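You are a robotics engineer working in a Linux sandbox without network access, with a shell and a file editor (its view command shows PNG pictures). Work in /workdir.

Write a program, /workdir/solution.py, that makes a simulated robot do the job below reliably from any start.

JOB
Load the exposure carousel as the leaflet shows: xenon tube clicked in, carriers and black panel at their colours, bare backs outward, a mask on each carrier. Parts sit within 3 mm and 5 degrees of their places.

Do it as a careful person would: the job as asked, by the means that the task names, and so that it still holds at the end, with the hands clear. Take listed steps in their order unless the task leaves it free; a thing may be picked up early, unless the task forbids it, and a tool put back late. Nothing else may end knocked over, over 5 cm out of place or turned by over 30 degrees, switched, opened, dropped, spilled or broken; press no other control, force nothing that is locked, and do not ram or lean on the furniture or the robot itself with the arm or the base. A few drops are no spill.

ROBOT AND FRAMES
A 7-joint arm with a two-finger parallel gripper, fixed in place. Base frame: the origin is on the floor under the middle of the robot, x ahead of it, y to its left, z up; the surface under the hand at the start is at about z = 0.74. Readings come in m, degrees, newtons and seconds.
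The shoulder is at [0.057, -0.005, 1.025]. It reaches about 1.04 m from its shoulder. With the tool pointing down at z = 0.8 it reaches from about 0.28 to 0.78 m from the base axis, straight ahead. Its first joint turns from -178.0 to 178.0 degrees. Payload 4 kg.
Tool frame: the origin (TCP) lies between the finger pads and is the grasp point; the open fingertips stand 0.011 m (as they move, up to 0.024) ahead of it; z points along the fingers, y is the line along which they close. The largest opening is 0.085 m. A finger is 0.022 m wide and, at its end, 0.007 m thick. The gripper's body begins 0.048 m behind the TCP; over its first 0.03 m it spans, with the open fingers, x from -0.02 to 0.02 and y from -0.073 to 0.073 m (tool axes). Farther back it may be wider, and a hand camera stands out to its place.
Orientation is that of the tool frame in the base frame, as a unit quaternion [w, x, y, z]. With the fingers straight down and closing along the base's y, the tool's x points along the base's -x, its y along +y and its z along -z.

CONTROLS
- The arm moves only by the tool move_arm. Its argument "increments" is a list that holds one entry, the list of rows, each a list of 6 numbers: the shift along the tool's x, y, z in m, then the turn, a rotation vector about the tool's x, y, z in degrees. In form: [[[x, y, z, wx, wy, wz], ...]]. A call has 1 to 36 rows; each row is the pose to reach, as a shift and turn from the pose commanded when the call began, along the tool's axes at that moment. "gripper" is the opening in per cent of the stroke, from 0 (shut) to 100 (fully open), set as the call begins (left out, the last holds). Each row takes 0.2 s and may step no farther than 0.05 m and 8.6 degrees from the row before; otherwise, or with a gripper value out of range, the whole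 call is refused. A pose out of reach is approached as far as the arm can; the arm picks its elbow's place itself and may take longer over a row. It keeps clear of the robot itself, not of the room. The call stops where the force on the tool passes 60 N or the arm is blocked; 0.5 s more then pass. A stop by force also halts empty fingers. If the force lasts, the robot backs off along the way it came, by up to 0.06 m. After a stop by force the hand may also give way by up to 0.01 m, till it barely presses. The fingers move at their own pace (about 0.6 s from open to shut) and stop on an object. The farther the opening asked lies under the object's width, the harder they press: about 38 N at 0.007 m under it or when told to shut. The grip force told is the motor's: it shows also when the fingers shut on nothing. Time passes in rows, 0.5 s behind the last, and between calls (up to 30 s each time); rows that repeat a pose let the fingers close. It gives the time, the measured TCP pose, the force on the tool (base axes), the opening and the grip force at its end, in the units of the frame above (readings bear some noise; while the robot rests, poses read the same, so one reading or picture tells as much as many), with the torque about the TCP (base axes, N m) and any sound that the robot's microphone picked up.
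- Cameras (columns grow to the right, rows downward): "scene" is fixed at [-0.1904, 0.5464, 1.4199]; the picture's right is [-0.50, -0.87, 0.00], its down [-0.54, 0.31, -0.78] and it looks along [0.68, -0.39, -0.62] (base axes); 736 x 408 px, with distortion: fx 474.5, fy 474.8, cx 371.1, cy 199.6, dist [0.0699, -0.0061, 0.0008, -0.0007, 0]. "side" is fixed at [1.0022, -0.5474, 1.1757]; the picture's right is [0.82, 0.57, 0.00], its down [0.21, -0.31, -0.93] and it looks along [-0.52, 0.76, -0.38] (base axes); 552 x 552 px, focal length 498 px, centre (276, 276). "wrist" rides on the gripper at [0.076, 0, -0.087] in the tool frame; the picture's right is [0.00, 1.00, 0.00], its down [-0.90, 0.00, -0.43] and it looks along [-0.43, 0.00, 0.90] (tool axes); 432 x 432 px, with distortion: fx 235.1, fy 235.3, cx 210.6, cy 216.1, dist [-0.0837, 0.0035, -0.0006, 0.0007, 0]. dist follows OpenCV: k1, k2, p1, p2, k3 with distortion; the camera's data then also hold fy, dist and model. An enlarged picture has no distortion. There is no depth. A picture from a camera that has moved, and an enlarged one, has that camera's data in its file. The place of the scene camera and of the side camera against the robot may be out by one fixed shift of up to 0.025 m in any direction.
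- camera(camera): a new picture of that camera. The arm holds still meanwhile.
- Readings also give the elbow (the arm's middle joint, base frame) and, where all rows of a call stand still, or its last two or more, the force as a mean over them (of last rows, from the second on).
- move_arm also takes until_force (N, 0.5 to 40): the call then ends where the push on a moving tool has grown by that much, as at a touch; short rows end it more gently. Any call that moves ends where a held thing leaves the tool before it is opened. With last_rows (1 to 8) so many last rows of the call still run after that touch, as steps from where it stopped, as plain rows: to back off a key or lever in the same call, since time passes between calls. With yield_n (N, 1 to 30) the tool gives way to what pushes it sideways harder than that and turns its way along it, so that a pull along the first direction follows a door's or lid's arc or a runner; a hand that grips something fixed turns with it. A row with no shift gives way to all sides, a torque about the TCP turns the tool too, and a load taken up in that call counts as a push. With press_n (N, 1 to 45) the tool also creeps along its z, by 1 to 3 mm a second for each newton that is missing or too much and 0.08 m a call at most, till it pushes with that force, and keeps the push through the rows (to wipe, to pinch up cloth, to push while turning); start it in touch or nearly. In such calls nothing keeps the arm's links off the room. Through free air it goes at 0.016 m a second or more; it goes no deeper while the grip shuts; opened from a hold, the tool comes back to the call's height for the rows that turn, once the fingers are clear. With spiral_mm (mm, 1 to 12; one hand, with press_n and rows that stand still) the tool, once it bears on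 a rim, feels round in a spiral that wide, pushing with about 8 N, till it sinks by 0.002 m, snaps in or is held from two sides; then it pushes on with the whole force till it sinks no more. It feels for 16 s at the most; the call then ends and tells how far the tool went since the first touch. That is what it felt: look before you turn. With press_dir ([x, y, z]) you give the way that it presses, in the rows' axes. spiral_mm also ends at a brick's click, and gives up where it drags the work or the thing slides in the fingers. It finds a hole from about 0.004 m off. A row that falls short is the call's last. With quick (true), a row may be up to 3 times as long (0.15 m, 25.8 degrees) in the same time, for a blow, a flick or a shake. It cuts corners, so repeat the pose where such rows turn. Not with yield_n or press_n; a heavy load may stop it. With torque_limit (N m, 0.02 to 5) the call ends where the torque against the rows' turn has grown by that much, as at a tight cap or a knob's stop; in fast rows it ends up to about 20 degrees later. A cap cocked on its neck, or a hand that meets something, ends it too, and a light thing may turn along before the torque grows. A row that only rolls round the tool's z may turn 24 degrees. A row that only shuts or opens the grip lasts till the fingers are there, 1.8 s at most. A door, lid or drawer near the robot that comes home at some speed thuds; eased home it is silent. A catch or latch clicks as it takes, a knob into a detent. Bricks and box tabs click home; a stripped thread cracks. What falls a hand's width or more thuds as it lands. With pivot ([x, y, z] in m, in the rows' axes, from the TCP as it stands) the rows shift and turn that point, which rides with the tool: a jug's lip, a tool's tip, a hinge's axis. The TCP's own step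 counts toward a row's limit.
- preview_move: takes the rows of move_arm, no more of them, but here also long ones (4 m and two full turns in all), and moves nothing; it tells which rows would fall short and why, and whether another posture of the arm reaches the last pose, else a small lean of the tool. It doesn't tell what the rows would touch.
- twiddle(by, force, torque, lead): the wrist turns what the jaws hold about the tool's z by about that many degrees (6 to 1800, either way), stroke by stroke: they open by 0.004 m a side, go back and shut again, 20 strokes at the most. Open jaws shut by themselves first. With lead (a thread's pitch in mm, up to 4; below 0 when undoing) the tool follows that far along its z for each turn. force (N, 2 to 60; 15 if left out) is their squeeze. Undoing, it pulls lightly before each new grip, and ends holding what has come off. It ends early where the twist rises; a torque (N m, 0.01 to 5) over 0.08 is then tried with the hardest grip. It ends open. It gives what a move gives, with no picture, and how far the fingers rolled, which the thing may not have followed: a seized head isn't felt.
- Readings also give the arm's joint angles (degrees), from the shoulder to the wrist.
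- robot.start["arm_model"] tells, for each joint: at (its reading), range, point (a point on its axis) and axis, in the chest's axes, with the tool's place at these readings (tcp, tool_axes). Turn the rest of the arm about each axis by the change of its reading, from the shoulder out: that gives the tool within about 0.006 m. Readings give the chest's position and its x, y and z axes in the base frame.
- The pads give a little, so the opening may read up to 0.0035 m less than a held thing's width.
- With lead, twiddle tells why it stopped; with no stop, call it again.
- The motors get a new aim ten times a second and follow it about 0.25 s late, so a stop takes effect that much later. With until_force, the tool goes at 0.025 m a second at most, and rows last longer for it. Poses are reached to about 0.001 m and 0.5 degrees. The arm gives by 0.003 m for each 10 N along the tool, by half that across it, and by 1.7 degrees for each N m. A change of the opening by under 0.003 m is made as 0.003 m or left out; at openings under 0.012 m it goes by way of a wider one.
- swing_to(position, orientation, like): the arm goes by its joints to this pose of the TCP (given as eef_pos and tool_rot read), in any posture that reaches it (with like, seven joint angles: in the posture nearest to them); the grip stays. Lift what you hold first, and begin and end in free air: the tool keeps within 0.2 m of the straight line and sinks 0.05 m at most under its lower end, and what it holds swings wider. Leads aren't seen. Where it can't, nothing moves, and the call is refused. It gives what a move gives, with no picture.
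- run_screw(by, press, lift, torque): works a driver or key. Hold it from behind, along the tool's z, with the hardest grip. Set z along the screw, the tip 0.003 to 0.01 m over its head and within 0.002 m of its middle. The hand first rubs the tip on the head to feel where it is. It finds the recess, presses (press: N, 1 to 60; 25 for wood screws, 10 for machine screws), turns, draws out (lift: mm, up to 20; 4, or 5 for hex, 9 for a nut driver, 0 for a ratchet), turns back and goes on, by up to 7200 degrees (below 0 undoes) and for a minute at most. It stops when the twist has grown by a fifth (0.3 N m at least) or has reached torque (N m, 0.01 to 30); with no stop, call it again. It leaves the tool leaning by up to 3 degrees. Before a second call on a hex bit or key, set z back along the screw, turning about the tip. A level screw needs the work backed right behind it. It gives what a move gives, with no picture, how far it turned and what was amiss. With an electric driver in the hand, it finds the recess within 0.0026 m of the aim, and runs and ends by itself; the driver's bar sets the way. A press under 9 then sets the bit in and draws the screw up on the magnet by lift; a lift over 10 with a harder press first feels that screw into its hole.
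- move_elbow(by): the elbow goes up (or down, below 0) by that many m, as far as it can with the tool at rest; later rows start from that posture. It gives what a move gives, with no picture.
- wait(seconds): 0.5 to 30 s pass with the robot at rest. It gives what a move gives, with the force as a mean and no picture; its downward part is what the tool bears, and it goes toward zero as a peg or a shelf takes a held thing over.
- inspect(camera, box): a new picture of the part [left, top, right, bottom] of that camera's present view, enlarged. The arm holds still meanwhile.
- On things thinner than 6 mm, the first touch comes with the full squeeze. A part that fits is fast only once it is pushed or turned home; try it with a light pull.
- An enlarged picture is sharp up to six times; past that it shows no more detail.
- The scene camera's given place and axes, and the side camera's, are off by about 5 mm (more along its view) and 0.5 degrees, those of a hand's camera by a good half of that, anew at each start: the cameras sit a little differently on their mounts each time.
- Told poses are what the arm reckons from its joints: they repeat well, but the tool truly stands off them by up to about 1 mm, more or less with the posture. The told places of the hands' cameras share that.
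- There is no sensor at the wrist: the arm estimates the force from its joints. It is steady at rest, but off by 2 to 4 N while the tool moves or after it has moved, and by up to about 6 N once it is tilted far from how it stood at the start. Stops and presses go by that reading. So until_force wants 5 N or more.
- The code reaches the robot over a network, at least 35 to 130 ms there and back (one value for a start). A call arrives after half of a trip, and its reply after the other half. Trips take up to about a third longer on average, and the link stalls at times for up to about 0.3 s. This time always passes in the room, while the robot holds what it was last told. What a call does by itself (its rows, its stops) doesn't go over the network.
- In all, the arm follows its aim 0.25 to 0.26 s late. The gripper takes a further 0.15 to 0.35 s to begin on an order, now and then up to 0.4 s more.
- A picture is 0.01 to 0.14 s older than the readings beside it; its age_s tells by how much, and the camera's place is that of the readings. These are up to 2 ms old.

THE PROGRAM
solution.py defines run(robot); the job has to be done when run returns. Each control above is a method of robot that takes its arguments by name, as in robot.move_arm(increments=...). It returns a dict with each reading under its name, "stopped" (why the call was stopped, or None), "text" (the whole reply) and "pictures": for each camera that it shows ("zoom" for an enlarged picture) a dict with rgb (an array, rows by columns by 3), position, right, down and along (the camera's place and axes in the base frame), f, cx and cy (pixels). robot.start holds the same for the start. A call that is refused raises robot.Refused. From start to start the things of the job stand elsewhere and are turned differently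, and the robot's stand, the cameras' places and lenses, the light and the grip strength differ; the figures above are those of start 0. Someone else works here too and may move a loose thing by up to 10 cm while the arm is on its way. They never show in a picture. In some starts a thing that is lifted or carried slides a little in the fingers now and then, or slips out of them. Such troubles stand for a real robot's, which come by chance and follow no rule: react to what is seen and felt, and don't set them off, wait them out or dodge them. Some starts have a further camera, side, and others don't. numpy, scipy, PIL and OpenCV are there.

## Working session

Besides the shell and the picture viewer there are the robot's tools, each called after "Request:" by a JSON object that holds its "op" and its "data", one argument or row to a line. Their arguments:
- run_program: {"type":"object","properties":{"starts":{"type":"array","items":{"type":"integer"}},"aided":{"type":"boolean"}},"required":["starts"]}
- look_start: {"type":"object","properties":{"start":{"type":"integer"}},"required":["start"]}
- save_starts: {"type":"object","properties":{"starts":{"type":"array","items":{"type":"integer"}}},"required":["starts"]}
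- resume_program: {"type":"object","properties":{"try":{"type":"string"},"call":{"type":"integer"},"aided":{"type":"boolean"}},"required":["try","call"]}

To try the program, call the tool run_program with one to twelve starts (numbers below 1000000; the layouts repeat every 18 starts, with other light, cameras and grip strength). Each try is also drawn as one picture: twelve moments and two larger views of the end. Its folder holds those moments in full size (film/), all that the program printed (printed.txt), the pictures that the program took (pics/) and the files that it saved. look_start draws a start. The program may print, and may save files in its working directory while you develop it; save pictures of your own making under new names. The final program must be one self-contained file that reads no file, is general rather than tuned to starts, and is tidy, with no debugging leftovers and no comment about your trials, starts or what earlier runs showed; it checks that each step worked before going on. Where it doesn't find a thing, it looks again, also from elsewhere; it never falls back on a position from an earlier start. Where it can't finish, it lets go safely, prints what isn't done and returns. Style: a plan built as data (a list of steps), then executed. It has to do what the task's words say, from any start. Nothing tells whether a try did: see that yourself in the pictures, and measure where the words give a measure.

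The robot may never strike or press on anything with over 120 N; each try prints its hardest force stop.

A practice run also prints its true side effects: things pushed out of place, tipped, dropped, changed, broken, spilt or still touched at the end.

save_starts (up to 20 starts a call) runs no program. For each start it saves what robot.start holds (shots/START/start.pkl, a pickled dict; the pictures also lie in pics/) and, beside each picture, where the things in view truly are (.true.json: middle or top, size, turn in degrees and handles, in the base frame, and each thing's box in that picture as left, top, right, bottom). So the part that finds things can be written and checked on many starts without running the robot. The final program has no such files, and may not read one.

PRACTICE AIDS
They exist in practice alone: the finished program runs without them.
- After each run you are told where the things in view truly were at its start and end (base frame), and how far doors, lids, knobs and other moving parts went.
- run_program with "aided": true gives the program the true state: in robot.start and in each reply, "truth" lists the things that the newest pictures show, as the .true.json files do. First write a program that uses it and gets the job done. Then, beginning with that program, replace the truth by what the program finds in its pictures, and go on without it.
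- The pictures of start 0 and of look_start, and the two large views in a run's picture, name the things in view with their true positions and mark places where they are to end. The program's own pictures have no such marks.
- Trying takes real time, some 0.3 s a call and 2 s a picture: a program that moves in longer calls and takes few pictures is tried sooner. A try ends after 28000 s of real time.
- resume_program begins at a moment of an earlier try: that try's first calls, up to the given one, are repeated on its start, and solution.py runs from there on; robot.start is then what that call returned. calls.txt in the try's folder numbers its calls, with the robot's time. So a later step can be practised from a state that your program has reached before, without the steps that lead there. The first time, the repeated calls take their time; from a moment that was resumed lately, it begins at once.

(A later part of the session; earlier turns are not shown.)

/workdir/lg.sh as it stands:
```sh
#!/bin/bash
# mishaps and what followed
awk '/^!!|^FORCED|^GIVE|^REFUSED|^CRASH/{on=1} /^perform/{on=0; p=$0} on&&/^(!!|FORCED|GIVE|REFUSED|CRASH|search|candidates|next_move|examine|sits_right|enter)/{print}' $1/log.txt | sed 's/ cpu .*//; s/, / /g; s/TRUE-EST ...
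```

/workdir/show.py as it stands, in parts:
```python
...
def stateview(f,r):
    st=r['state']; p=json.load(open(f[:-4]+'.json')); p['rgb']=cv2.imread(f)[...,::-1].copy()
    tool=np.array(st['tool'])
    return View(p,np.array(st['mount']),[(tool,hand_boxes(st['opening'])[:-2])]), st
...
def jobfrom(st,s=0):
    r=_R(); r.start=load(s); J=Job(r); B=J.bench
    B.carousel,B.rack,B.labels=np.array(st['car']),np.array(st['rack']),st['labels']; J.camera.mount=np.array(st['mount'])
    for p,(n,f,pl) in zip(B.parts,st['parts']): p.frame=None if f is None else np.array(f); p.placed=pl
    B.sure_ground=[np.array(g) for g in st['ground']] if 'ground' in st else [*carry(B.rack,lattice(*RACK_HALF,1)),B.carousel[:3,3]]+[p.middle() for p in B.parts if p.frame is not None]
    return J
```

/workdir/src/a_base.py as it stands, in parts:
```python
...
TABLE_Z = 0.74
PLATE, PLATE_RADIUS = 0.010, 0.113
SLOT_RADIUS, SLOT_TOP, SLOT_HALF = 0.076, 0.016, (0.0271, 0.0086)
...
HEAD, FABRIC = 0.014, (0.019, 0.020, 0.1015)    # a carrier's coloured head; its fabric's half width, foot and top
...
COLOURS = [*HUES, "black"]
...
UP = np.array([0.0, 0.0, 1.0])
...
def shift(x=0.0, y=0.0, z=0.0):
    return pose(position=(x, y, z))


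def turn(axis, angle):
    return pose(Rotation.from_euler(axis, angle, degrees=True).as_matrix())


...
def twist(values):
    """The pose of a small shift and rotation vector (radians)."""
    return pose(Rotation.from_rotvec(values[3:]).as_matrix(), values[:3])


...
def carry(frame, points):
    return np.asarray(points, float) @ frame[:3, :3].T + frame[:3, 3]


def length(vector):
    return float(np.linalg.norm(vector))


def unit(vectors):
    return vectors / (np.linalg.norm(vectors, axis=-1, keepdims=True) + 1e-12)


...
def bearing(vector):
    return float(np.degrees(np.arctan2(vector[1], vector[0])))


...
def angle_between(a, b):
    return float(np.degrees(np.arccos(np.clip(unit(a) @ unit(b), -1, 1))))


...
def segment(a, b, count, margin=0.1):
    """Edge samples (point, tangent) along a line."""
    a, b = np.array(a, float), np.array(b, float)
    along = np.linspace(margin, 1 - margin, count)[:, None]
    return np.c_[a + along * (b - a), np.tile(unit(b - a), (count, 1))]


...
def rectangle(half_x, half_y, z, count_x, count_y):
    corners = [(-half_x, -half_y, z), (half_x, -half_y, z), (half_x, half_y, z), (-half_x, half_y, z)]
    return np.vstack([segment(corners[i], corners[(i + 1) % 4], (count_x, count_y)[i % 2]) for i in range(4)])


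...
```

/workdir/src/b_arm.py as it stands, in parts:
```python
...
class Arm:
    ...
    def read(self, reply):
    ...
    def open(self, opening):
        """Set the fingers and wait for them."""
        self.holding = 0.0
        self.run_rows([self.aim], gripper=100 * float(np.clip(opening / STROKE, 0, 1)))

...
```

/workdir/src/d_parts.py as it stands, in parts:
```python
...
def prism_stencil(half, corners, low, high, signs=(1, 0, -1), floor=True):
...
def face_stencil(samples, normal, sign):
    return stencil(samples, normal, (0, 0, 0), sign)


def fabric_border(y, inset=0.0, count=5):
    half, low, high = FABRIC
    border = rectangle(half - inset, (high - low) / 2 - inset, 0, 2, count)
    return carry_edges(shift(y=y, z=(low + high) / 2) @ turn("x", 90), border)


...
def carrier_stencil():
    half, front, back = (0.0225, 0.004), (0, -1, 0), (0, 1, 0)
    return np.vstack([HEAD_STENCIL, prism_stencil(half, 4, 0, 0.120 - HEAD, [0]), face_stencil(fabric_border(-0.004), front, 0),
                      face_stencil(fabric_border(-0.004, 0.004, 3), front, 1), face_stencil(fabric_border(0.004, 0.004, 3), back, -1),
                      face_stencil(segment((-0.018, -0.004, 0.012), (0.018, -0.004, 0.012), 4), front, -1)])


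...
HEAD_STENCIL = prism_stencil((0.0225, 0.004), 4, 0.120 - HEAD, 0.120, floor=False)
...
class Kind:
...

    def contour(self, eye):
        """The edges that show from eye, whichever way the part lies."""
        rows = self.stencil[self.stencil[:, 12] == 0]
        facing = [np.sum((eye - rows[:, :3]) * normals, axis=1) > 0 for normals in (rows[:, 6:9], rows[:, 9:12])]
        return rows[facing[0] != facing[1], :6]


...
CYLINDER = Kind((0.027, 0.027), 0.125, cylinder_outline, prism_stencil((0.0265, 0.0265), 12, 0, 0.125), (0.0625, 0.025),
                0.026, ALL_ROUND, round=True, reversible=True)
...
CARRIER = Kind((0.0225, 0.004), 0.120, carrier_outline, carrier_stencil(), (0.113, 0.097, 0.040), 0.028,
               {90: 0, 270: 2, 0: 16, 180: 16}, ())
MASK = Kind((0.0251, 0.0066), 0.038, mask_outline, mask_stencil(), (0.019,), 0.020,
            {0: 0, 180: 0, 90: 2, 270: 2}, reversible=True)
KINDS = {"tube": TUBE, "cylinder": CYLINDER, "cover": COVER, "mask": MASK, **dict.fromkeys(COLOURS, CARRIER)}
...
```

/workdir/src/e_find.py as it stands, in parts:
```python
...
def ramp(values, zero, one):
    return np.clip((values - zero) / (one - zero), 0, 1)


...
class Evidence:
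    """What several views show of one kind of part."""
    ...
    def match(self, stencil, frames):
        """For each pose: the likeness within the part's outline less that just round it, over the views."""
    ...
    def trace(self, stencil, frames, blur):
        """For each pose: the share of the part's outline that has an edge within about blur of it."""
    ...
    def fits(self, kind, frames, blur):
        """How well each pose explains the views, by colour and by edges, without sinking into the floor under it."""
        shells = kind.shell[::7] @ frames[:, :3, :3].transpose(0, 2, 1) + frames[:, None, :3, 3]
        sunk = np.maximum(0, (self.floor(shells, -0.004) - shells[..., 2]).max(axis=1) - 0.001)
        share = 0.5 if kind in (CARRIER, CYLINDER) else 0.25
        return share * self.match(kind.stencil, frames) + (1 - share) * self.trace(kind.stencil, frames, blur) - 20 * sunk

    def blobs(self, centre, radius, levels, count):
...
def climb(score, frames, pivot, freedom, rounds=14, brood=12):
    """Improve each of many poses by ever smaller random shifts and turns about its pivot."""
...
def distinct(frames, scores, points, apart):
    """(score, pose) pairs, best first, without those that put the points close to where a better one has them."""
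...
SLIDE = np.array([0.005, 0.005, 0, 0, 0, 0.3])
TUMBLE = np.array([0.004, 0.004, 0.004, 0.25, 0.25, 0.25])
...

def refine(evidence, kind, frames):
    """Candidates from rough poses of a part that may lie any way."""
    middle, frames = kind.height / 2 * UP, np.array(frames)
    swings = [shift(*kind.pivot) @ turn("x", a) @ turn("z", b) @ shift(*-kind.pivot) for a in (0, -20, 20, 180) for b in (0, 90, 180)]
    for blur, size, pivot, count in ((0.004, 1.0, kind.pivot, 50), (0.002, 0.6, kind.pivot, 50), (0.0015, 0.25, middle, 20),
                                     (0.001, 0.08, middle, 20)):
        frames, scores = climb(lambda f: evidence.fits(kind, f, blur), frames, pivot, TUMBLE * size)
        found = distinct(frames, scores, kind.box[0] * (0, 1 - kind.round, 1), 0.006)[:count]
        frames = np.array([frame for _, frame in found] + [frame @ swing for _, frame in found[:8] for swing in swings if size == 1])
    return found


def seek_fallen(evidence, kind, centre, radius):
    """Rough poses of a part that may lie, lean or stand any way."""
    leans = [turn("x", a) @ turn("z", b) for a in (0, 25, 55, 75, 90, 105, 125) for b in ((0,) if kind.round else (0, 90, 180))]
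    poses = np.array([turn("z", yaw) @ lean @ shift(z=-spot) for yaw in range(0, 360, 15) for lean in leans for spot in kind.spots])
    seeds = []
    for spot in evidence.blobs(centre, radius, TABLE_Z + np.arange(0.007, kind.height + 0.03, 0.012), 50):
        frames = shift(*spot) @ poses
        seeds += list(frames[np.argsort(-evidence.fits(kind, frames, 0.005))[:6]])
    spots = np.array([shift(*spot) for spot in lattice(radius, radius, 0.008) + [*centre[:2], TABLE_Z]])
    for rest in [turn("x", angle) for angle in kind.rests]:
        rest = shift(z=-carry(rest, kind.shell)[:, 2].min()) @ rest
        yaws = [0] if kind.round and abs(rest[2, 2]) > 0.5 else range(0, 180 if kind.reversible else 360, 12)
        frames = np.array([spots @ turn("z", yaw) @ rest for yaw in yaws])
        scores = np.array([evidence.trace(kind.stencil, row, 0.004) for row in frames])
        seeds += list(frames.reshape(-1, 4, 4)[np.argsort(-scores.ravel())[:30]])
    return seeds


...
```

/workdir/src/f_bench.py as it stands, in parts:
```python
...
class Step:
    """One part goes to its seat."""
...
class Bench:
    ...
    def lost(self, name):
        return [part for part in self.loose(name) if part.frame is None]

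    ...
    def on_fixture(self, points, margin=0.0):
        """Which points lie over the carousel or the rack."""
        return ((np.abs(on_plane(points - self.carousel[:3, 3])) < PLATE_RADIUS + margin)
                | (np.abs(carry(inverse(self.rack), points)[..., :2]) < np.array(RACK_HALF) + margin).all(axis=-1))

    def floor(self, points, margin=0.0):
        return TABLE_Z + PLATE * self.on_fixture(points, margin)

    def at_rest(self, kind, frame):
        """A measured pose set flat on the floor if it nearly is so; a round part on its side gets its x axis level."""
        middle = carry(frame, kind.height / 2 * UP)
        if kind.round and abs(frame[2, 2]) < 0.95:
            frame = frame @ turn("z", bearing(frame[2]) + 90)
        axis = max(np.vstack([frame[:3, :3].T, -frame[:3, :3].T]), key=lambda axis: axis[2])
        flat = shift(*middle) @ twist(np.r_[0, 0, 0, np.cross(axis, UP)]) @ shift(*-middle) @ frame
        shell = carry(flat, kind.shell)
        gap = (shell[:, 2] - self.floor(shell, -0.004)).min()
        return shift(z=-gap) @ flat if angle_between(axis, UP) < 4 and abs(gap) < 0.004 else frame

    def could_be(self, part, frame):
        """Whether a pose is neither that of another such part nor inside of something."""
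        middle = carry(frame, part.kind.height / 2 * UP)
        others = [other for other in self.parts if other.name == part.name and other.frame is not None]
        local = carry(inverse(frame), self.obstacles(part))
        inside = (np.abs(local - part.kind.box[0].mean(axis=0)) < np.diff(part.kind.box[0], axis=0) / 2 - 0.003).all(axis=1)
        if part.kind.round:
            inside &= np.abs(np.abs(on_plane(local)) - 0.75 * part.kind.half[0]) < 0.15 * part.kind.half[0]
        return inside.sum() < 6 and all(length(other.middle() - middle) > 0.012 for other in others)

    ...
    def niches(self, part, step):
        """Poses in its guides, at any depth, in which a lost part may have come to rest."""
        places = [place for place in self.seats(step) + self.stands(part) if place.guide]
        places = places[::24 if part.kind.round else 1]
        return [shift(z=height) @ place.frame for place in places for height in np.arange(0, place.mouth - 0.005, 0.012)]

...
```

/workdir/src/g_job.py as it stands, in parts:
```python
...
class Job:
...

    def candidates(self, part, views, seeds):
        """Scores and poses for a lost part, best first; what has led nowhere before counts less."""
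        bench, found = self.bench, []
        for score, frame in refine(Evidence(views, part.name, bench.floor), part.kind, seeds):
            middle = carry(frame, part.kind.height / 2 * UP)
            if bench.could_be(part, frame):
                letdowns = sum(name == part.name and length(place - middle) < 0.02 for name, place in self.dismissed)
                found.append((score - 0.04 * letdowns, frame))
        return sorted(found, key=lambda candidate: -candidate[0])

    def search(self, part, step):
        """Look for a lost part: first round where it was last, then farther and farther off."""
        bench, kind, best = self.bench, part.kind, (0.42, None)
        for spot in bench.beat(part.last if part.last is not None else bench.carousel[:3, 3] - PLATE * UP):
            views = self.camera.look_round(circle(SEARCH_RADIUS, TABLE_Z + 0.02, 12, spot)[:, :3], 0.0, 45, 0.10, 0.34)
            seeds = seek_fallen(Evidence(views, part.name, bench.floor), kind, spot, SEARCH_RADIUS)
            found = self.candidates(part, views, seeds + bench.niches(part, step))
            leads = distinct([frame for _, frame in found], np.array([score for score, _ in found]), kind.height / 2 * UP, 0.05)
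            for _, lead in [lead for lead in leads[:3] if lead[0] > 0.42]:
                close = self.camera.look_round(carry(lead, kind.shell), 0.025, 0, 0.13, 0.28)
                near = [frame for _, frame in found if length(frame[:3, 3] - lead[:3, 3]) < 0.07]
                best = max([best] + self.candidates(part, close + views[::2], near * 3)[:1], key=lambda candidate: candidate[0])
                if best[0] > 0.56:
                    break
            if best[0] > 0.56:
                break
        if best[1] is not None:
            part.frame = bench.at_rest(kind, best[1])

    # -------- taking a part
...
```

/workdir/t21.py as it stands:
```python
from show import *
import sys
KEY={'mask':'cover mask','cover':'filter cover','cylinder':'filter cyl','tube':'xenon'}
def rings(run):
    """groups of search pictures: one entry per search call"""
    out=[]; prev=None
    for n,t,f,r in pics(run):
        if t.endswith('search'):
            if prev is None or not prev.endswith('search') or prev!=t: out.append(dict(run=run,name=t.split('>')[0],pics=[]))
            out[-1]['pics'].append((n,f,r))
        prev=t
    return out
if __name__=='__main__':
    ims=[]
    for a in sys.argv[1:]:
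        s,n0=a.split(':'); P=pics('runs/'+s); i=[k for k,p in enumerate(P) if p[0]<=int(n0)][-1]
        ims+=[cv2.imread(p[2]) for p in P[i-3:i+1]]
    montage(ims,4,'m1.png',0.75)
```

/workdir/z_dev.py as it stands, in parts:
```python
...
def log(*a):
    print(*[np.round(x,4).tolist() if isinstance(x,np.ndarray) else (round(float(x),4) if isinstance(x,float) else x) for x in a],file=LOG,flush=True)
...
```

```bash
cd /workdir && grep -n '^ *\(79[5-9]\|80[0-9]\|81[01]\) ' runs/012_start6/log.txt | cut -d: -f2- | cut -c1-250 | tail -14; grep -v '^     ' runs/012_start6/log.txt | awk '/review|sits_right 879/{on=1} on{print}' | grep -v '^  fit' | head -12 | cut -c1-170; ./lg.sh runs/012_start9 150 | grep -v '^enter\|^sits_right.*True' | sed -n '7,62p' | awk '!/no grip/ || !s[$3]++'
```

```text
     798 move_ 2  1044.0 [0.8094, -0.0813, 0.7818] [1.3, -0.4, -0.6] 0.0136 27.3 [-11, 71, 14, 37, -37, 67, -101] 
     799 move_ 4  1045.6 [0.8093, -0.081, 0.8318] [0.9, 0.0, -0.9] 0.0136 27.3 [-11, 68, 15, 34, -36, 72, -104] 
     800 move_ 9  1048.0 [0.7934, 0.1392, 0.832] [1.4, -1.6, -0.7] 0.0136 27.3 [9, 62, 15, 48, -35, 60, -114] 
     801 move_ 1  1049.0 [0.7934, 0.1396, 0.8494] [0.4, -0.7, -0.5] 0.0136 27.1 [8, 61, 14, 46, -35, 63, -113] 
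     802 move_ 2  1050.1 [0.7712, 0.1786, 0.8492] [1.1, -0.5, -0.3] 0.0136 26.9 [11, 60, 13, 50, -34, 62, -109] 
     803 move_ 1  1051.0 [0.7717, 0.1776, 0.8649] [2.7, -1.1, -0.5] 0.0136 27.4 [10, 60, 12, 46, -33, 67, -107] 
     804 move_ 11  1054.0 [0.651, 0.2761, 0.8663] [4.0, 0.0, -0.8] 0.0133 27.6 [17, 74, 5, 13, -23, 107, -54] 
     805 move_ 15  1056.1 [0.6368, 0.2883, 0.8833] [3.8, 5.3, -1.3] 0.0136 27.9 [24, 72, 6, 14, -13, 108, -13] {'stopped': 'stopped in row 8: the arm was blocked (hand on something out', 'stops so far': 1}
     806 move_ 4  1057.7 [0.6202, 0.2777, 0.9429] [0.3, 0.2, -0.4] 0.0136 27.7 [24, 65, 6, 17, -13, 111, -13] {'stops so far': 1}
     807 move_ 3  1059.0 [0.6293, 0.2556, 0.9432] [0.0, 0.7, 0.2] 0.0133 27.0 [22, 65, 6, 17, -12, 111, -11] {'stops so far': 1}
     808 move_ 3  1060.2 [0.6451, 0.2579, 0.9151] [3.3, -3.7, 28.3] 0.0133 27.1 [21, 69, 6, 13, -12, 110, -11] {'stops so far': 1}
     809 move_ 2  1061.2 [0.6556, 0.224, 0.8964] [-0.4, 0.8, 1.5] 0.0133 26.6 [19, 69, 6, 17, -12, 107, -7] {'stops so far': 1}
     810 move_ 2  1062.3 [0.6609, 0.2236, 0.8659] [0.2, -0.5, -0.8] 0.0133 26.7 [18, 71, 6, 18, -12, 105, -7] {'stops so far': 1}
     811 move_ 6  1064.4 [0.6721, 0.1797, 0.878] [-0.4, 5.9, 2.2] 0.0136 27.7 [10, 71, 2, 19, -16, 105, -1] {'stopped': 'stopped in row 6: the arm was blocked; the commanded pose is', 'stops so far': 2}
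sits_right 879 -> False TRUE-EST [2.9, -1.8, 2.0] yaw 24.0/-160.7 tilt 0/0 cpu 0.2
sits_right 881 -> True TRUE-EST [1.9, -0.5, 0.0] yaw 134.0/134.9 tilt 0/0 cpu 0.1
sits_right 883 -> True TRUE-EST [2.2, 0.4, 0.0] yaw 31.0/-148.0 tilt 0/0 cpu 0.1
sits_right 885 -> True TRUE-EST [3.3, 1.7, 0.0] yaw 6.0/6.5 tilt 0/0 cpu 0.1
sits_right 887 -> True TRUE-EST [0.5, 0.5, 0.0] yaw 160.0/160.9 tilt 0/0 cpu 0.2
perform 887 ===== cover to the centre
candidates 895 -> 4 [(0.83, [617, 262, 877], 5), (0.43, [618, 263, 887], 170), (0.38, [617, 263, 759], 0)] cpu 2.2
candidates 906 -> 6 [(0.41, [617, 263, 887], 176), (0.37, [619, 262, 884], 158), (0.37, [613, 262, 885], 160)] cpu 0.7
candidates 916 -> 4 [(0.44, [618, 263, 887], 169), (0.44, [615, 262, 886], 172), (0.31, [617, 264, 762], 175)] cpu 2.1
candidates 929 -> 6 [(0.41, [617, 263, 887], 176), (0.38, [615, 264, 885], 159), (0.37, [619, 261, 885], 159)] cpu 0.6
candidates 939 -> 4 [(0.53, [801, 422, 791], 64), (0.51, [802, 420, 787], 67), (0.48, [798, 418, 792], 71)] cpu 2.1
candidates 954 -> 6 [(0.5, [802, 426, 798], 67), (0.47, [804, 428, 808], 65), (0.47, [804, 419, 783], 65)] cpu 1.8
examine 205 -> T [0.5 0.5 0.1] yaw -55.0/-55.2 tilt 90/90
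FORCED DROP [476.1 461.9 903.9]
!! 261 blue>blue/put slip
candidates 270 -> 4 [(0.84 [549 477 745] 91) (0.78 [549 477 749] 96) (0.76 [548 477 756] 102)]
candidates 279 -> 6 [(0.87 [549 477 743] 90) (0.84 [549 476 746] 93) (0.71 [567 582 752] 93)]
search 279 -> blue ([539.4 417.9 744.0] [90.0 -0.0 170.1]) T [0.3 -0.0 -0.0] yaw 170.0/170.1 tilt 90/90
!! 279 blue>blue/next_move no grip gets at the blue
FORCED DROP [448.6 442.7 904.2]
!! 294 red>red/put slip
candidates 304 -> 4 [(0.68 [500 375 761] 100) (0.63 [528 254 802] 151) (0.6 [533 254 804] 152)]
candidates 312 -> 6 [(0.68 [500 375 762] 104) (0.62 [549 247 797] 138) (0.6 [539 254 800] 141)]
search 312 -> red ([531.6 327.2 777.2] [-104.5 1.5 32.5]) T [-10.1 17.0 -3.2] yaw -148.0/32.5 tilt 75/104
next_move 312 -> cost 10.5+61.3 side 90 tilt 90 slant 15/0 open 0.061 rel 0.0 ('STAGE' ([378.1 385.8 744.0] [-90.0 0.0 30.0])) from [531.6 327.2 777.2
examine 318 -> T [-12.4 20.0 -3.2] yaw -148.0/31.7 tilt 75/104
next_move 341 -> cost 17.5+29.8 side 90 tilt 53 slant 38/53 open 0.061 rel 0.0 ('STAGE' ([376.6 526.5 750.0] [0.0 0.0 -54.8])) from [378.1 385.8 744.0
examine 347 -> T [-10.0 17.3 0.3] yaw -150.0/30.2 tilt 90/90
next_move 373 -> cost 0.0+4.8 side 90 tilt 0 slant 0/0 open 0.061 rel 0.0 final from [374.8 525.1 750.0]
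!! 381 red>red/examine it is not where it was seen
candidates 390 -> 4 [(0.83 [310 474 744] 90) (0.83 [310 474 749] 91) (0.8 [310 473 754] 100)]
candidates 401 -> 6 [(0.85 [310 474 743] 90) (0.84 [309 474 748] 93) (0.7 [395 524 774] 121)]
search 401 -> red ([258.6 443.7 744.0] [90.0 0.0 120.4]) T [0.7 -0.1 -0.0] yaw 121.0/120.4 tilt 90/90
next_move 401 -> cost 16.3+61.1 side 270 tilt 90 slant 0/0 open 0.061 rel 0.0 ('STAGE' ([378.1 385.8 744.0] [90.0 0.0 -150.0])) from [258.6 443.7 744.
examine 409 -> T [0.9 0.7 0.3] yaw 121.0/120.5 tilt 90/90
!! 416 red>red/put the arm did not get there with it
candidates 432 -> 4 [(0.88 [377 353 743] 90) (0.84 [377 353 747] 92) (0.83 [377 353 751] 97)]
candidates 440 -> 6 [(0.89 [377 353 743] 89) (0.86 [377 352 746] 91) (0.83 [377 353 750] 97)]
search 440 -> red ([391.9 295.5 744.0] [90.0 0.0 -166.0]) T [0.6 0.3 -0.0] yaw -166.0/-166.0 tilt 90/90
next_move 440 -> cost 21.6+3.1 side 90 tilt 45 slant 45/45 open 0.061 rel 0.0 final from [391.9 295.5 744.0]
examine 448 -> T [1.9 -0.6 0.1] yaw -166.0/-166.0 tilt 90/90
!! 481 purple>purple/examine it is not where it was seen
candidates 490 -> 4 [(0.68 [497 531 913] 168) (0.67 [485 522 809] 5) (0.67 [475 523 810] 15)]
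candidates 498 -> 6 [(0.64 [485 522 809] 5) (0.63 [464 509 908] 147) (0.61 [522 547 898] 134)]
search 498 -> purple ([481.2 518.9 749.4] [-5.3 -0.4 -54.7]) T [0.4 -0.4 0.9] yaw -55.0/-54.7 tilt 6/5
next_move 498 -> cost 0.5+0.4 side 90 tilt 8 slant 2/8 open 0.061 rel 0.0 final from [481.2 518.9 749.4]
examine 505 -> T [-0.5 0.0 -0.2] yaw -55.0/-54.8 tilt 6/5
FORCED DROP [545.8 457.1 904.0]
!! 518 purple>purple/put slip
candidates 527 -> 4 [(0.84 [456 484 756] 92) (0.73 [457 485 765] 100) (0.63 [457 494 784] 121)]
candidates 535 -> 6 [(0.87 [456 484 754] 90) (0.78 [457 484 761] 97) (0.69 [451 488 782] 120)]
search 535 -> purple ([497.7 441.2 754.0] [90.0 -0.0 -136.6]) T [0.5 -0.8 -0.0] yaw -137.0/-136.6 tilt 90/90
next_move 535 -> cost 60.9+28.0 side 90 tilt 60 slant 30/60 open 0.052 rel 0.0 ('STAGE' ([376.6 526.5 750.0] [0.0 0.0 125.2])) from [497.7 441.2 754.0
examine 541 -> T [1.5 -0.6 0.2] yaw -137.0/-136.6 tilt 90/90
!! 546 purple>purple/pick something is in the way of the fingers
candidates 555 -> 4 [(0.83 [462 486 756] 89) (0.74 [462 489 773] 108) (0.74 [462 487 766] 101)]
candidates 563 -> 6 [(0.83 [462 486 754] 88) (0.78 [463 486 758] 91) (0.75 [389 561 773] 108)]
search 563 -> purple ([504.4 442.8 754.0] [90.0 -0.0 -136.4]) T [0.0 -0.2 -0.0] yaw -136.0/-136.4 tilt 90/90
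!! 563 purple>purple/next_move no grip gets at the purple
FORCED DROP [393.9 491.1 904.9]
!! 583 black>black/put slip
candidates 592 -> 4 [(0.81 [398 423 749] 92) (0.65 [397 423 756] 99) (0.62 [377 545 820] 158)]
candidates 600 -> 6 [(0.83 [398 423 749] 92) (0.8 [398 423 753] 96) (0.62 [440 325 759] 100)]
search 600 -> black ([373.1 477.7 751.6] [92.3 -9.0 24.8]) T [0.4 -0.5 -0.2] yaw 25.0/24.8 tilt 92/92
next_move 600 -> cost 60.7+4.4 side 270 tilt 53 slant 41/53 open 0.061 rel 0.0 final from [373.1 477.7 751.6]
examine 607 -> T [-0.1 0.2 0.2] yaw 25.0/24.5 tilt 92/92
!! 746 blue>blue/put slip
candidates 758 -> 4 [(0.79 [580 347 776] 84) (0.72 [583 341 785] 97) (0.68 [586 337 790] 101)]
```

```bash
cd /workdir && cat > t23.py <<'E'
import glob,sys,re,collections
L=collections.Counter(); S=[]
for run in sorted(sum([glob.glob(f'runs/{g}_start*') for g in sys.argv[1:]],[])):
    forced=False; name=None; pick=None; path=0; pos=None; per=[0,0]
    for l in open(run+'/log.txt'):
        if l.startswith('perform'): name=l.split('===== ')[1].split()[0]
        m=re.match(r'\s+(\d+) move_ (\d+) (\{.*?\})? ?([\d.]+) \[(.*?)\] \[.*?\] ([\d.]+) ([\d.]+)',l)
        if m:
            p=[float(x) for x in m[5].split(',')]; t=float(m[4]); f=float(m[7])
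            if pos: path+=sum((a-b)**2 for a,b in zip(p,pos))**.5
            pos=p
            if m[3] and 'gripper' in m[3] and f>8: pick=t; path=0; L[name if name in('tube','cylinder','cover','mask') else 'carrier']+=1; forced=False; per[0]+=1
        if l.startswith('FORCED'): forced=True
        if l.startswith('!!') and 'slipped' in l and not forced: S.append('%s %s t%.1f d%.0f'%(run[5:],name,t-pick,path*1000)); per[1]+=1
    print(run[5:],per,end='; ')
print(); print(L); print('; '.join(S))
E
python3 t23.py 009 011 012; grep -n '^ *41[1-8] ' runs/012_start9/log.txt | cut -d: -f2- | cut -c1-280
```

```text
009_start0 [10, 2]; 009_start1 [16, 0]; 009_start2 [8, 1]; 009_start3 [5, 1]; 011_start0 [4, 1]; 011_start2 [8, 2]; 011_start3 [16, 1]; 011_start4 [1, 0]; 011_start5 [6, 1]; 011_start6 [16, 0]; 012_start1 [35, 0]; 012_start6 [22, 0]; 012_start7 [22, 1]; 012_start9 [42, 1]; 
Counter({'carrier': 104, 'mask': 60, 'tube': 16, 'cylinder': 16, 'cover': 15})
009_start0 cover t3.0 d92; 009_start0 orange t5.4 d264; 009_start2 red t2.7 d85; 009_start3 yellow t2.1 d52; 011_start0 green t3.7 d93; 011_start2 cylinder t2.4 d50; 011_start2 red t3.7 d83; 011_start3 mask t2.5 d51; 011_start5 blue t2.7 d38; 012_start7 black t6.6 d186; 012_start9 blue t10.1 d486
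     411 move_ 1  521.7 [0.3461, 0.4943, 0.7739] [-0.3, 0.9, 0.4] 0.0612 0.1 [46, 56, -28, 77, -151, -54, 131] 
     412 move_ 3 {'until_force': 8} 522.8 [0.3465, 0.4946, 0.763] [0.9, 2.0, 1.6] 0.0612 0.1 [46, 57, -28, 77, -151, -53, 130] 
     413 move_ 1 {'gripper': 43.5} 524.5 [0.3461, 0.4945, 0.7632] [0.9, 1.4, 2.1] 0.0454 24.3 [46, 57, -28, 78, -150, -53, 130] 
     414 move_ 2  525.5 [0.3461, 0.4945, 0.7632] [0.5, 1.5, 1.1] 0.0454 24.4 [46, 57, -28, 78, -150, -53, 130] 
     415 move_ 4  526.8 [0.3461, 0.4947, 0.8132] [0.6, 0.2, 0.8] 0.0454 24.4 [45, 52, -29, 76, -153, -59, 132] 
     416 move_ 12  530.0 [0.3298, 0.4767, 0.8134] [-0.3, 0.4, -0.2] 0.0454 24.3 [29, 89, -104, 81, -89, -104, 175] {'out of reach, approached as far as the arm can': 'row 11 (row 11: joint 7 at its end (1 is at the shoulder); s'}
     417 move_ 6  532.1 [0.3293, 0.4752, 0.8839] [0.3, -0.2, -1.3] 0.0454 23.8 [33, 88, -118, 78, -85, -118, 175] {'out of reach, approached as far as the arm can': 'row 6 (row 6: joint 6, 7 at its end (1 is at the shoulder); '}
     418 move_ 6  533.6 [0.3669, 0.3966, 0.8867] [-1.0, 2.8, -0.7] 0.0454 24.6 [21, 88, -117, 88, -91, -118, 175] {'out of reach, approached as far as the arm can': 'row 5 (row 5: joint 6, 7 at its end (1 is at the shoulder); '}
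```

```bash
cd /workdir && python3 - <<'E'
def sub(f,a,b,n=1):
    s=open(f).read(); assert s.count(a)==n,(f,a,s.count(a)); open(f,'w').write(s.replace(a,b))
D='src/d_parts.py'; Ef='src/e_find.py'; F='src/f_bench.py'; G='src/g_job.py'
sub(D,'''    return np.vstack([HEAD_STENCIL, prism_stencil(half, 4, 0, 0.120 - HEAD, [0]), face_stencil(fabric_border(-0.004), front, 0),
                      face_stencil(fabric_border(-0.004, 0.004, 3), front, 1), face_stencil(fabric_border(0.004, 0.004, 3), back, -1),
                      face_stencil(segment((-0.018, -0.004, 0.012), (0.018, -0.004, 0.012), 4), front, -1)])
''','''    return np.vstack([HEAD_STENCIL, prism_stencil(half, 4, 0, 0.120 - HEAD, [0]), face_stencil(fabric_border(0.004, 0.004), back, -1),
                      *[face_stencil(fabric_border(-0.004, 0.0024 * sign), front, sign) for sign in (1, 0, -1)]])
''')
sub(D,'''def fabric_border(y, inset=0.0, count=5):
    half, low, high = FABRIC
    border = rectangle(half - inset, (high - low) / 2 - inset, 0, 2, count)''','''def fabric_border(y, inset):
    half, low, high = FABRIC
    border = rectangle(half - inset, (high - low) / 2 - inset, 0, 3, 5)''')
sub(Ef,'''without sinking into the floor under it."""
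        shells = kind.shell[::7] @ frames[:, :3, :3].transpose(0, 2, 1) + frames[:, None, :3, 3]
        sunk = np.maximum(0, (self.floor(shells, -0.004) - shells[..., 2]).max(axis=1) - 0.001)
        share = 0.5 if kind in (CARRIER, CYLINDER) else 0.25
        return share * self.match(kind.stencil, frames) + (1 - share) * self.trace(kind.stencil, frames, blur) - 20 * sunk
''','''while it neither sinks in nor floats."""
        shells = kind.shell[::7] @ frames[:, :3, :3].transpose(0, 2, 1) + frames[:, None, :3, 3]
        sunk = (self.floor(shells, -0.004) - shells[..., 2]).max(axis=1)
        afloat = (shells[..., 2] - self.floor(shells, 0.0, PLATE + SLOT_TOP)).min(axis=1)
        share = 0.5 if kind in (CARRIER, CYLINDER) else 0.25
        return (share * self.match(kind.stencil, frames) + (1 - share) * self.trace(kind.stencil, frames, blur)
                - 20 * np.maximum(0, sunk - 0.001) - 0.2 * ramp(afloat, 0.003, 0.02))
''')
s=open(Ef).read(); a=s.index('def refine'); b=s.index('def seek_fallen')
s=s[:a]+'''def lookalikes(kind):
    """Changes of a pose that leave much of the part's look as it is: swings about its pivot, and turns end for end."""
    swings = [shift(*kind.pivot) @ turn("x", angle) @ shift(*-kind.pivot) for angle in range(0, 360, 6)]
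    swaps = [shift(z=share * kind.height) @ turn("x", 180) for share in np.arange(0.7, 1.31, 0.05)]
    return np.array([change @ turn("z", angle) for change in swings + swaps for angle in (0, 90, 180)])


def refine(evidence, kind, frames):
    """Candidates from rough poses of a part that may lie any way."""
    middle, frames, ends = kind.height / 2 * UP, np.array(frames), kind.box[0] * (0, 1 - kind.round, 1)
    for blur, size, pivot, count in ((0.004, 1.0, kind.pivot, 40), (0.002, 0.6, kind.pivot, 30), (0.0015, 0.25, middle, 20),
                                     (0.001, 0.08, middle, 20)):
        found = distinct(*climb(lambda f: evidence.fits(kind, f, blur), frames, pivot, TUMBLE * size), ends, 0.006)[:count]
        if size > 0.5:
            others = np.vstack([frame @ lookalikes(kind) for _, frame in found[:6]])
            found += distinct(others, evidence.fits(kind, others, blur), ends, 0.012)[:20]
        frames = np.array([frame for _, frame in found])
    return found


'''+s[b:]
open(Ef,'w').write(s)
sub(F,'''    def floor(self, points, margin=0.0):
        return TABLE_Z + PLATE * self.on_fixture(points, margin)
''','''    def floor(self, points, margin, fixtures=PLATE):
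        return TABLE_Z + fixtures * self.on_fixture(points, margin)
''')
s=open(F).read(); a=s.index('    def at_rest'); b=s.index('    def could_be')
s=s[:a]+'''    def set_flat(self, kind, frame):
        """The pose flat on the floor that is nearest to the given one."""
        pivot = carry(frame, kind.pivot)
        axis = max(np.vstack([frame[:3, :3].T, -frame[:3, :3].T]), key=lambda axis: axis[2])
        hinge = unit(np.cross(axis, UP)) * np.radians(angle_between(axis, UP))
        flat = shift(*pivot) @ twist(np.r_[0, 0, 0, hinge]) @ shift(*-pivot) @ frame
        shell = carry(flat, kind.shell)
        return shift(z=(self.floor(shell, -0.004) - shell[:, 2]).max()) @ flat

'''+s[b:]
open(F,'w').write(s)
sub(D,'''    def contour(self, eye):''','''    def rolled_level(self, frame):
        """A round part's pose spun about its own axis until its x axis is level."""
        return frame @ turn("z", bearing(frame[2]) + 90) if self.round and abs(frame[2, 2]) < 0.9 else frame

    def contour(self, eye):''')
s=open(G).read(); a=s.index('    def candidates'); b=s.index('    def search')
s=s[:a]+'''    def candidates(self, part, views, seeds):
        """Scores and poses for a lost part, best first. Lying flat counts for a pose, and having led nowhere against it."""
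        bench, kind, evidence = self.bench, part.kind, Evidence(views, part.name, self.bench.floor)
        found = [(score, kind.rolled_level(frame)) for score, frame in refine(evidence, kind, seeds)]
        flat = np.array([bench.set_flat(kind, frame) for _, frame in found])
        flat, scores = climb(lambda frames: evidence.fits(kind, frames, 0.001), flat, kind.pivot, SLIDE / 4)
        ranked = []
        for score, frame in [*found, *zip(scores + 0.03, flat)]:
            middle = carry(frame, kind.height / 2 * UP)
            letdowns = sum(name == part.name and length(place - middle) < 0.02 for name, place in self.dismissed)
            ranked += [(score - 0.04 * letdowns, frame)] * bench.could_be(part, frame)
        return sorted(ranked, key=lambda candidate: -candidate[0])

'''+s[b:]
s=s.replace('''        if best[1] is not None:
            part.frame = bench.at_rest(kind, best[1])
''','''        part.frame = best[1]
''')
open(G,'w').write(s)
E
cat > t24.py <<'E'
from t21 import *
def cases(pat):
    for run in sorted(glob.glob(pat)):
        for g in rings(run):
            P=g['pics']; name=g['name']
            if len(P)<8: continue
            st=P[0][2]['state']; known=[carry(np.array(q[1]),(0,0,KINDS[q[0]].height/2)) for q in st['parts'] if q[0]==name and q[1] is not None]
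            T=[x for n,f,r in P[:8] for x in (r['truth'] or []) if x['name'].startswith(KEY.get(name,name)) and all(length(np.array(x['centre'])-k)>0.012 for k in known)]
            yield run,name,P,st,(T[-1] if T else None)
if __name__=='__main__':
  which=sys.argv[1].split(','); sel=sys.argv[3].split(',') if len(sys.argv)>3 else None
  for run,name,P,st,t in cases(sys.argv[2]):
    if not(name in which or 'carrier' in which and name in COLOURS) or sel and str(P[0][0]) not in sel: continue
    t0=time.time(); J=jobfrom(st); B=J.bench; k=KINDS[name]; part=B.lost(name)[0]
    V=[stateview(f,r)[0] for n,f,r in P[:8]]; spot=np.mean([v.eye for v in V[:4]],axis=0); spot[2]=TABLE_Z
    step=Step(name,name if k is CARRIER else None,mouth=SLOT_TOP); mid=lambda f:carry(f,k.height/2*UP)
    C=J.candidates(part,V[:4],seek_fallen(Evidence(V[:4],name,B.floor),k,spot,0.18)+(B.niches(part,step) if k is not MASK else []))
    near=[f for s,f in C if length(f[:3,3]-C[0][1][:3,3])<0.07]
    C2=J.candidates(part,V[4:]+V[:4:2],near*2)
    def d(C):
        C=distinct([f for s,f in C],np.array([s for s,f in C]),k.box[0]*(0,1,1),0.012)
        return ' '.join('%.0f(d%.0f t%.0f)'%(100*s,1000*length(mid(f)-t['centre']) if t else -1,angle_between(f[:3,2],UP)) for s,f in C[:2])
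    print(run[5:8],run[14:],P[0][0],name[:3],'T%s'%(t and t['tilt']),d(C),'|',d(C2),'%.0fs'%(time.time()-t0),flush=True)
E
export OMP_NUM_THREADS=1; (timeout 570 python3 t24.py carrier 'runs/012_start[16]' > o1.txt 2>&1 &) ; timeout 570 python3 t24.py carrier 'runs/012_start[79]' > o2.txt 2>&1; sleep 3; cat o1.txt o2.txt
```

```text
Traceback (most recent call last):
  File "/workdir/t24.py", line 17, in <module>
    C=J.candidates(part,V[:4],seek_fallen(Evidence(V[:4],name,B.floor),k,spot,0.18)+(B.niches(part,step) if k is not MASK else []))
  File "<string>", line 1542, in candidates
TypeError: can't multiply sequence by non-int of type 'numpy.bool'
Traceback (most recent call last):
  File "/workdir/t24.py", line 17, in <module>
    C=J.candidates(part,V[:4],seek_fallen(Evidence(V[:4],name,B.floor),k,spot,0.18)+(B.niches(part,step) if k is not MASK else []))
  File "<string>", line 1542, in candidates
TypeError: can't multiply sequence by non-int of type 'numpy.bool'
```

```bash
cd /workdir && ls && wc -l src/*.py && cat build.sh
```

```text
build.sh
dev.py
falls.py
he22.npy
he4.npy
he40.npy
lg.sh
lib0.py
log.txt
m1.png
m1.py
m2.png
m2.py
m3.py
o1.txt
o2.txt
old
pics
recs.py
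runs
shots
show.py
solution.py
src
start0
t1.py
t10.py
t11.py
t12.py
t13.py
t14.py
t15.py
t16.py
t17.py
t18.py
t19.py
t2.py
t20.py
t21.py
t22.py
t23.py
t24.py
t3.py
t4.py
t5.py
t6.py
t7.py
t8.py
t9.py
tools.py
vis0.py
x_data.py
x_drops.py
x_hook.py
z_dev.py
  236 src/a_base.py
  205 src/b_arm.py
  272 src/c_eye.py
  174 src/d_parts.py
  200 src/e_find.py
  294 src/f_bench.py
  458 src/g_job.py
 1839 total
#!/bin/bash
cd /workdir; cat src/[a-g]_*.py > solution.py
[ "$1" = final ] || cat z_dev.py "$@" >> solution.py
cd /tmp && python3 -c "import sys; sys.path.insert(0,'/workdir'); import solution"
```

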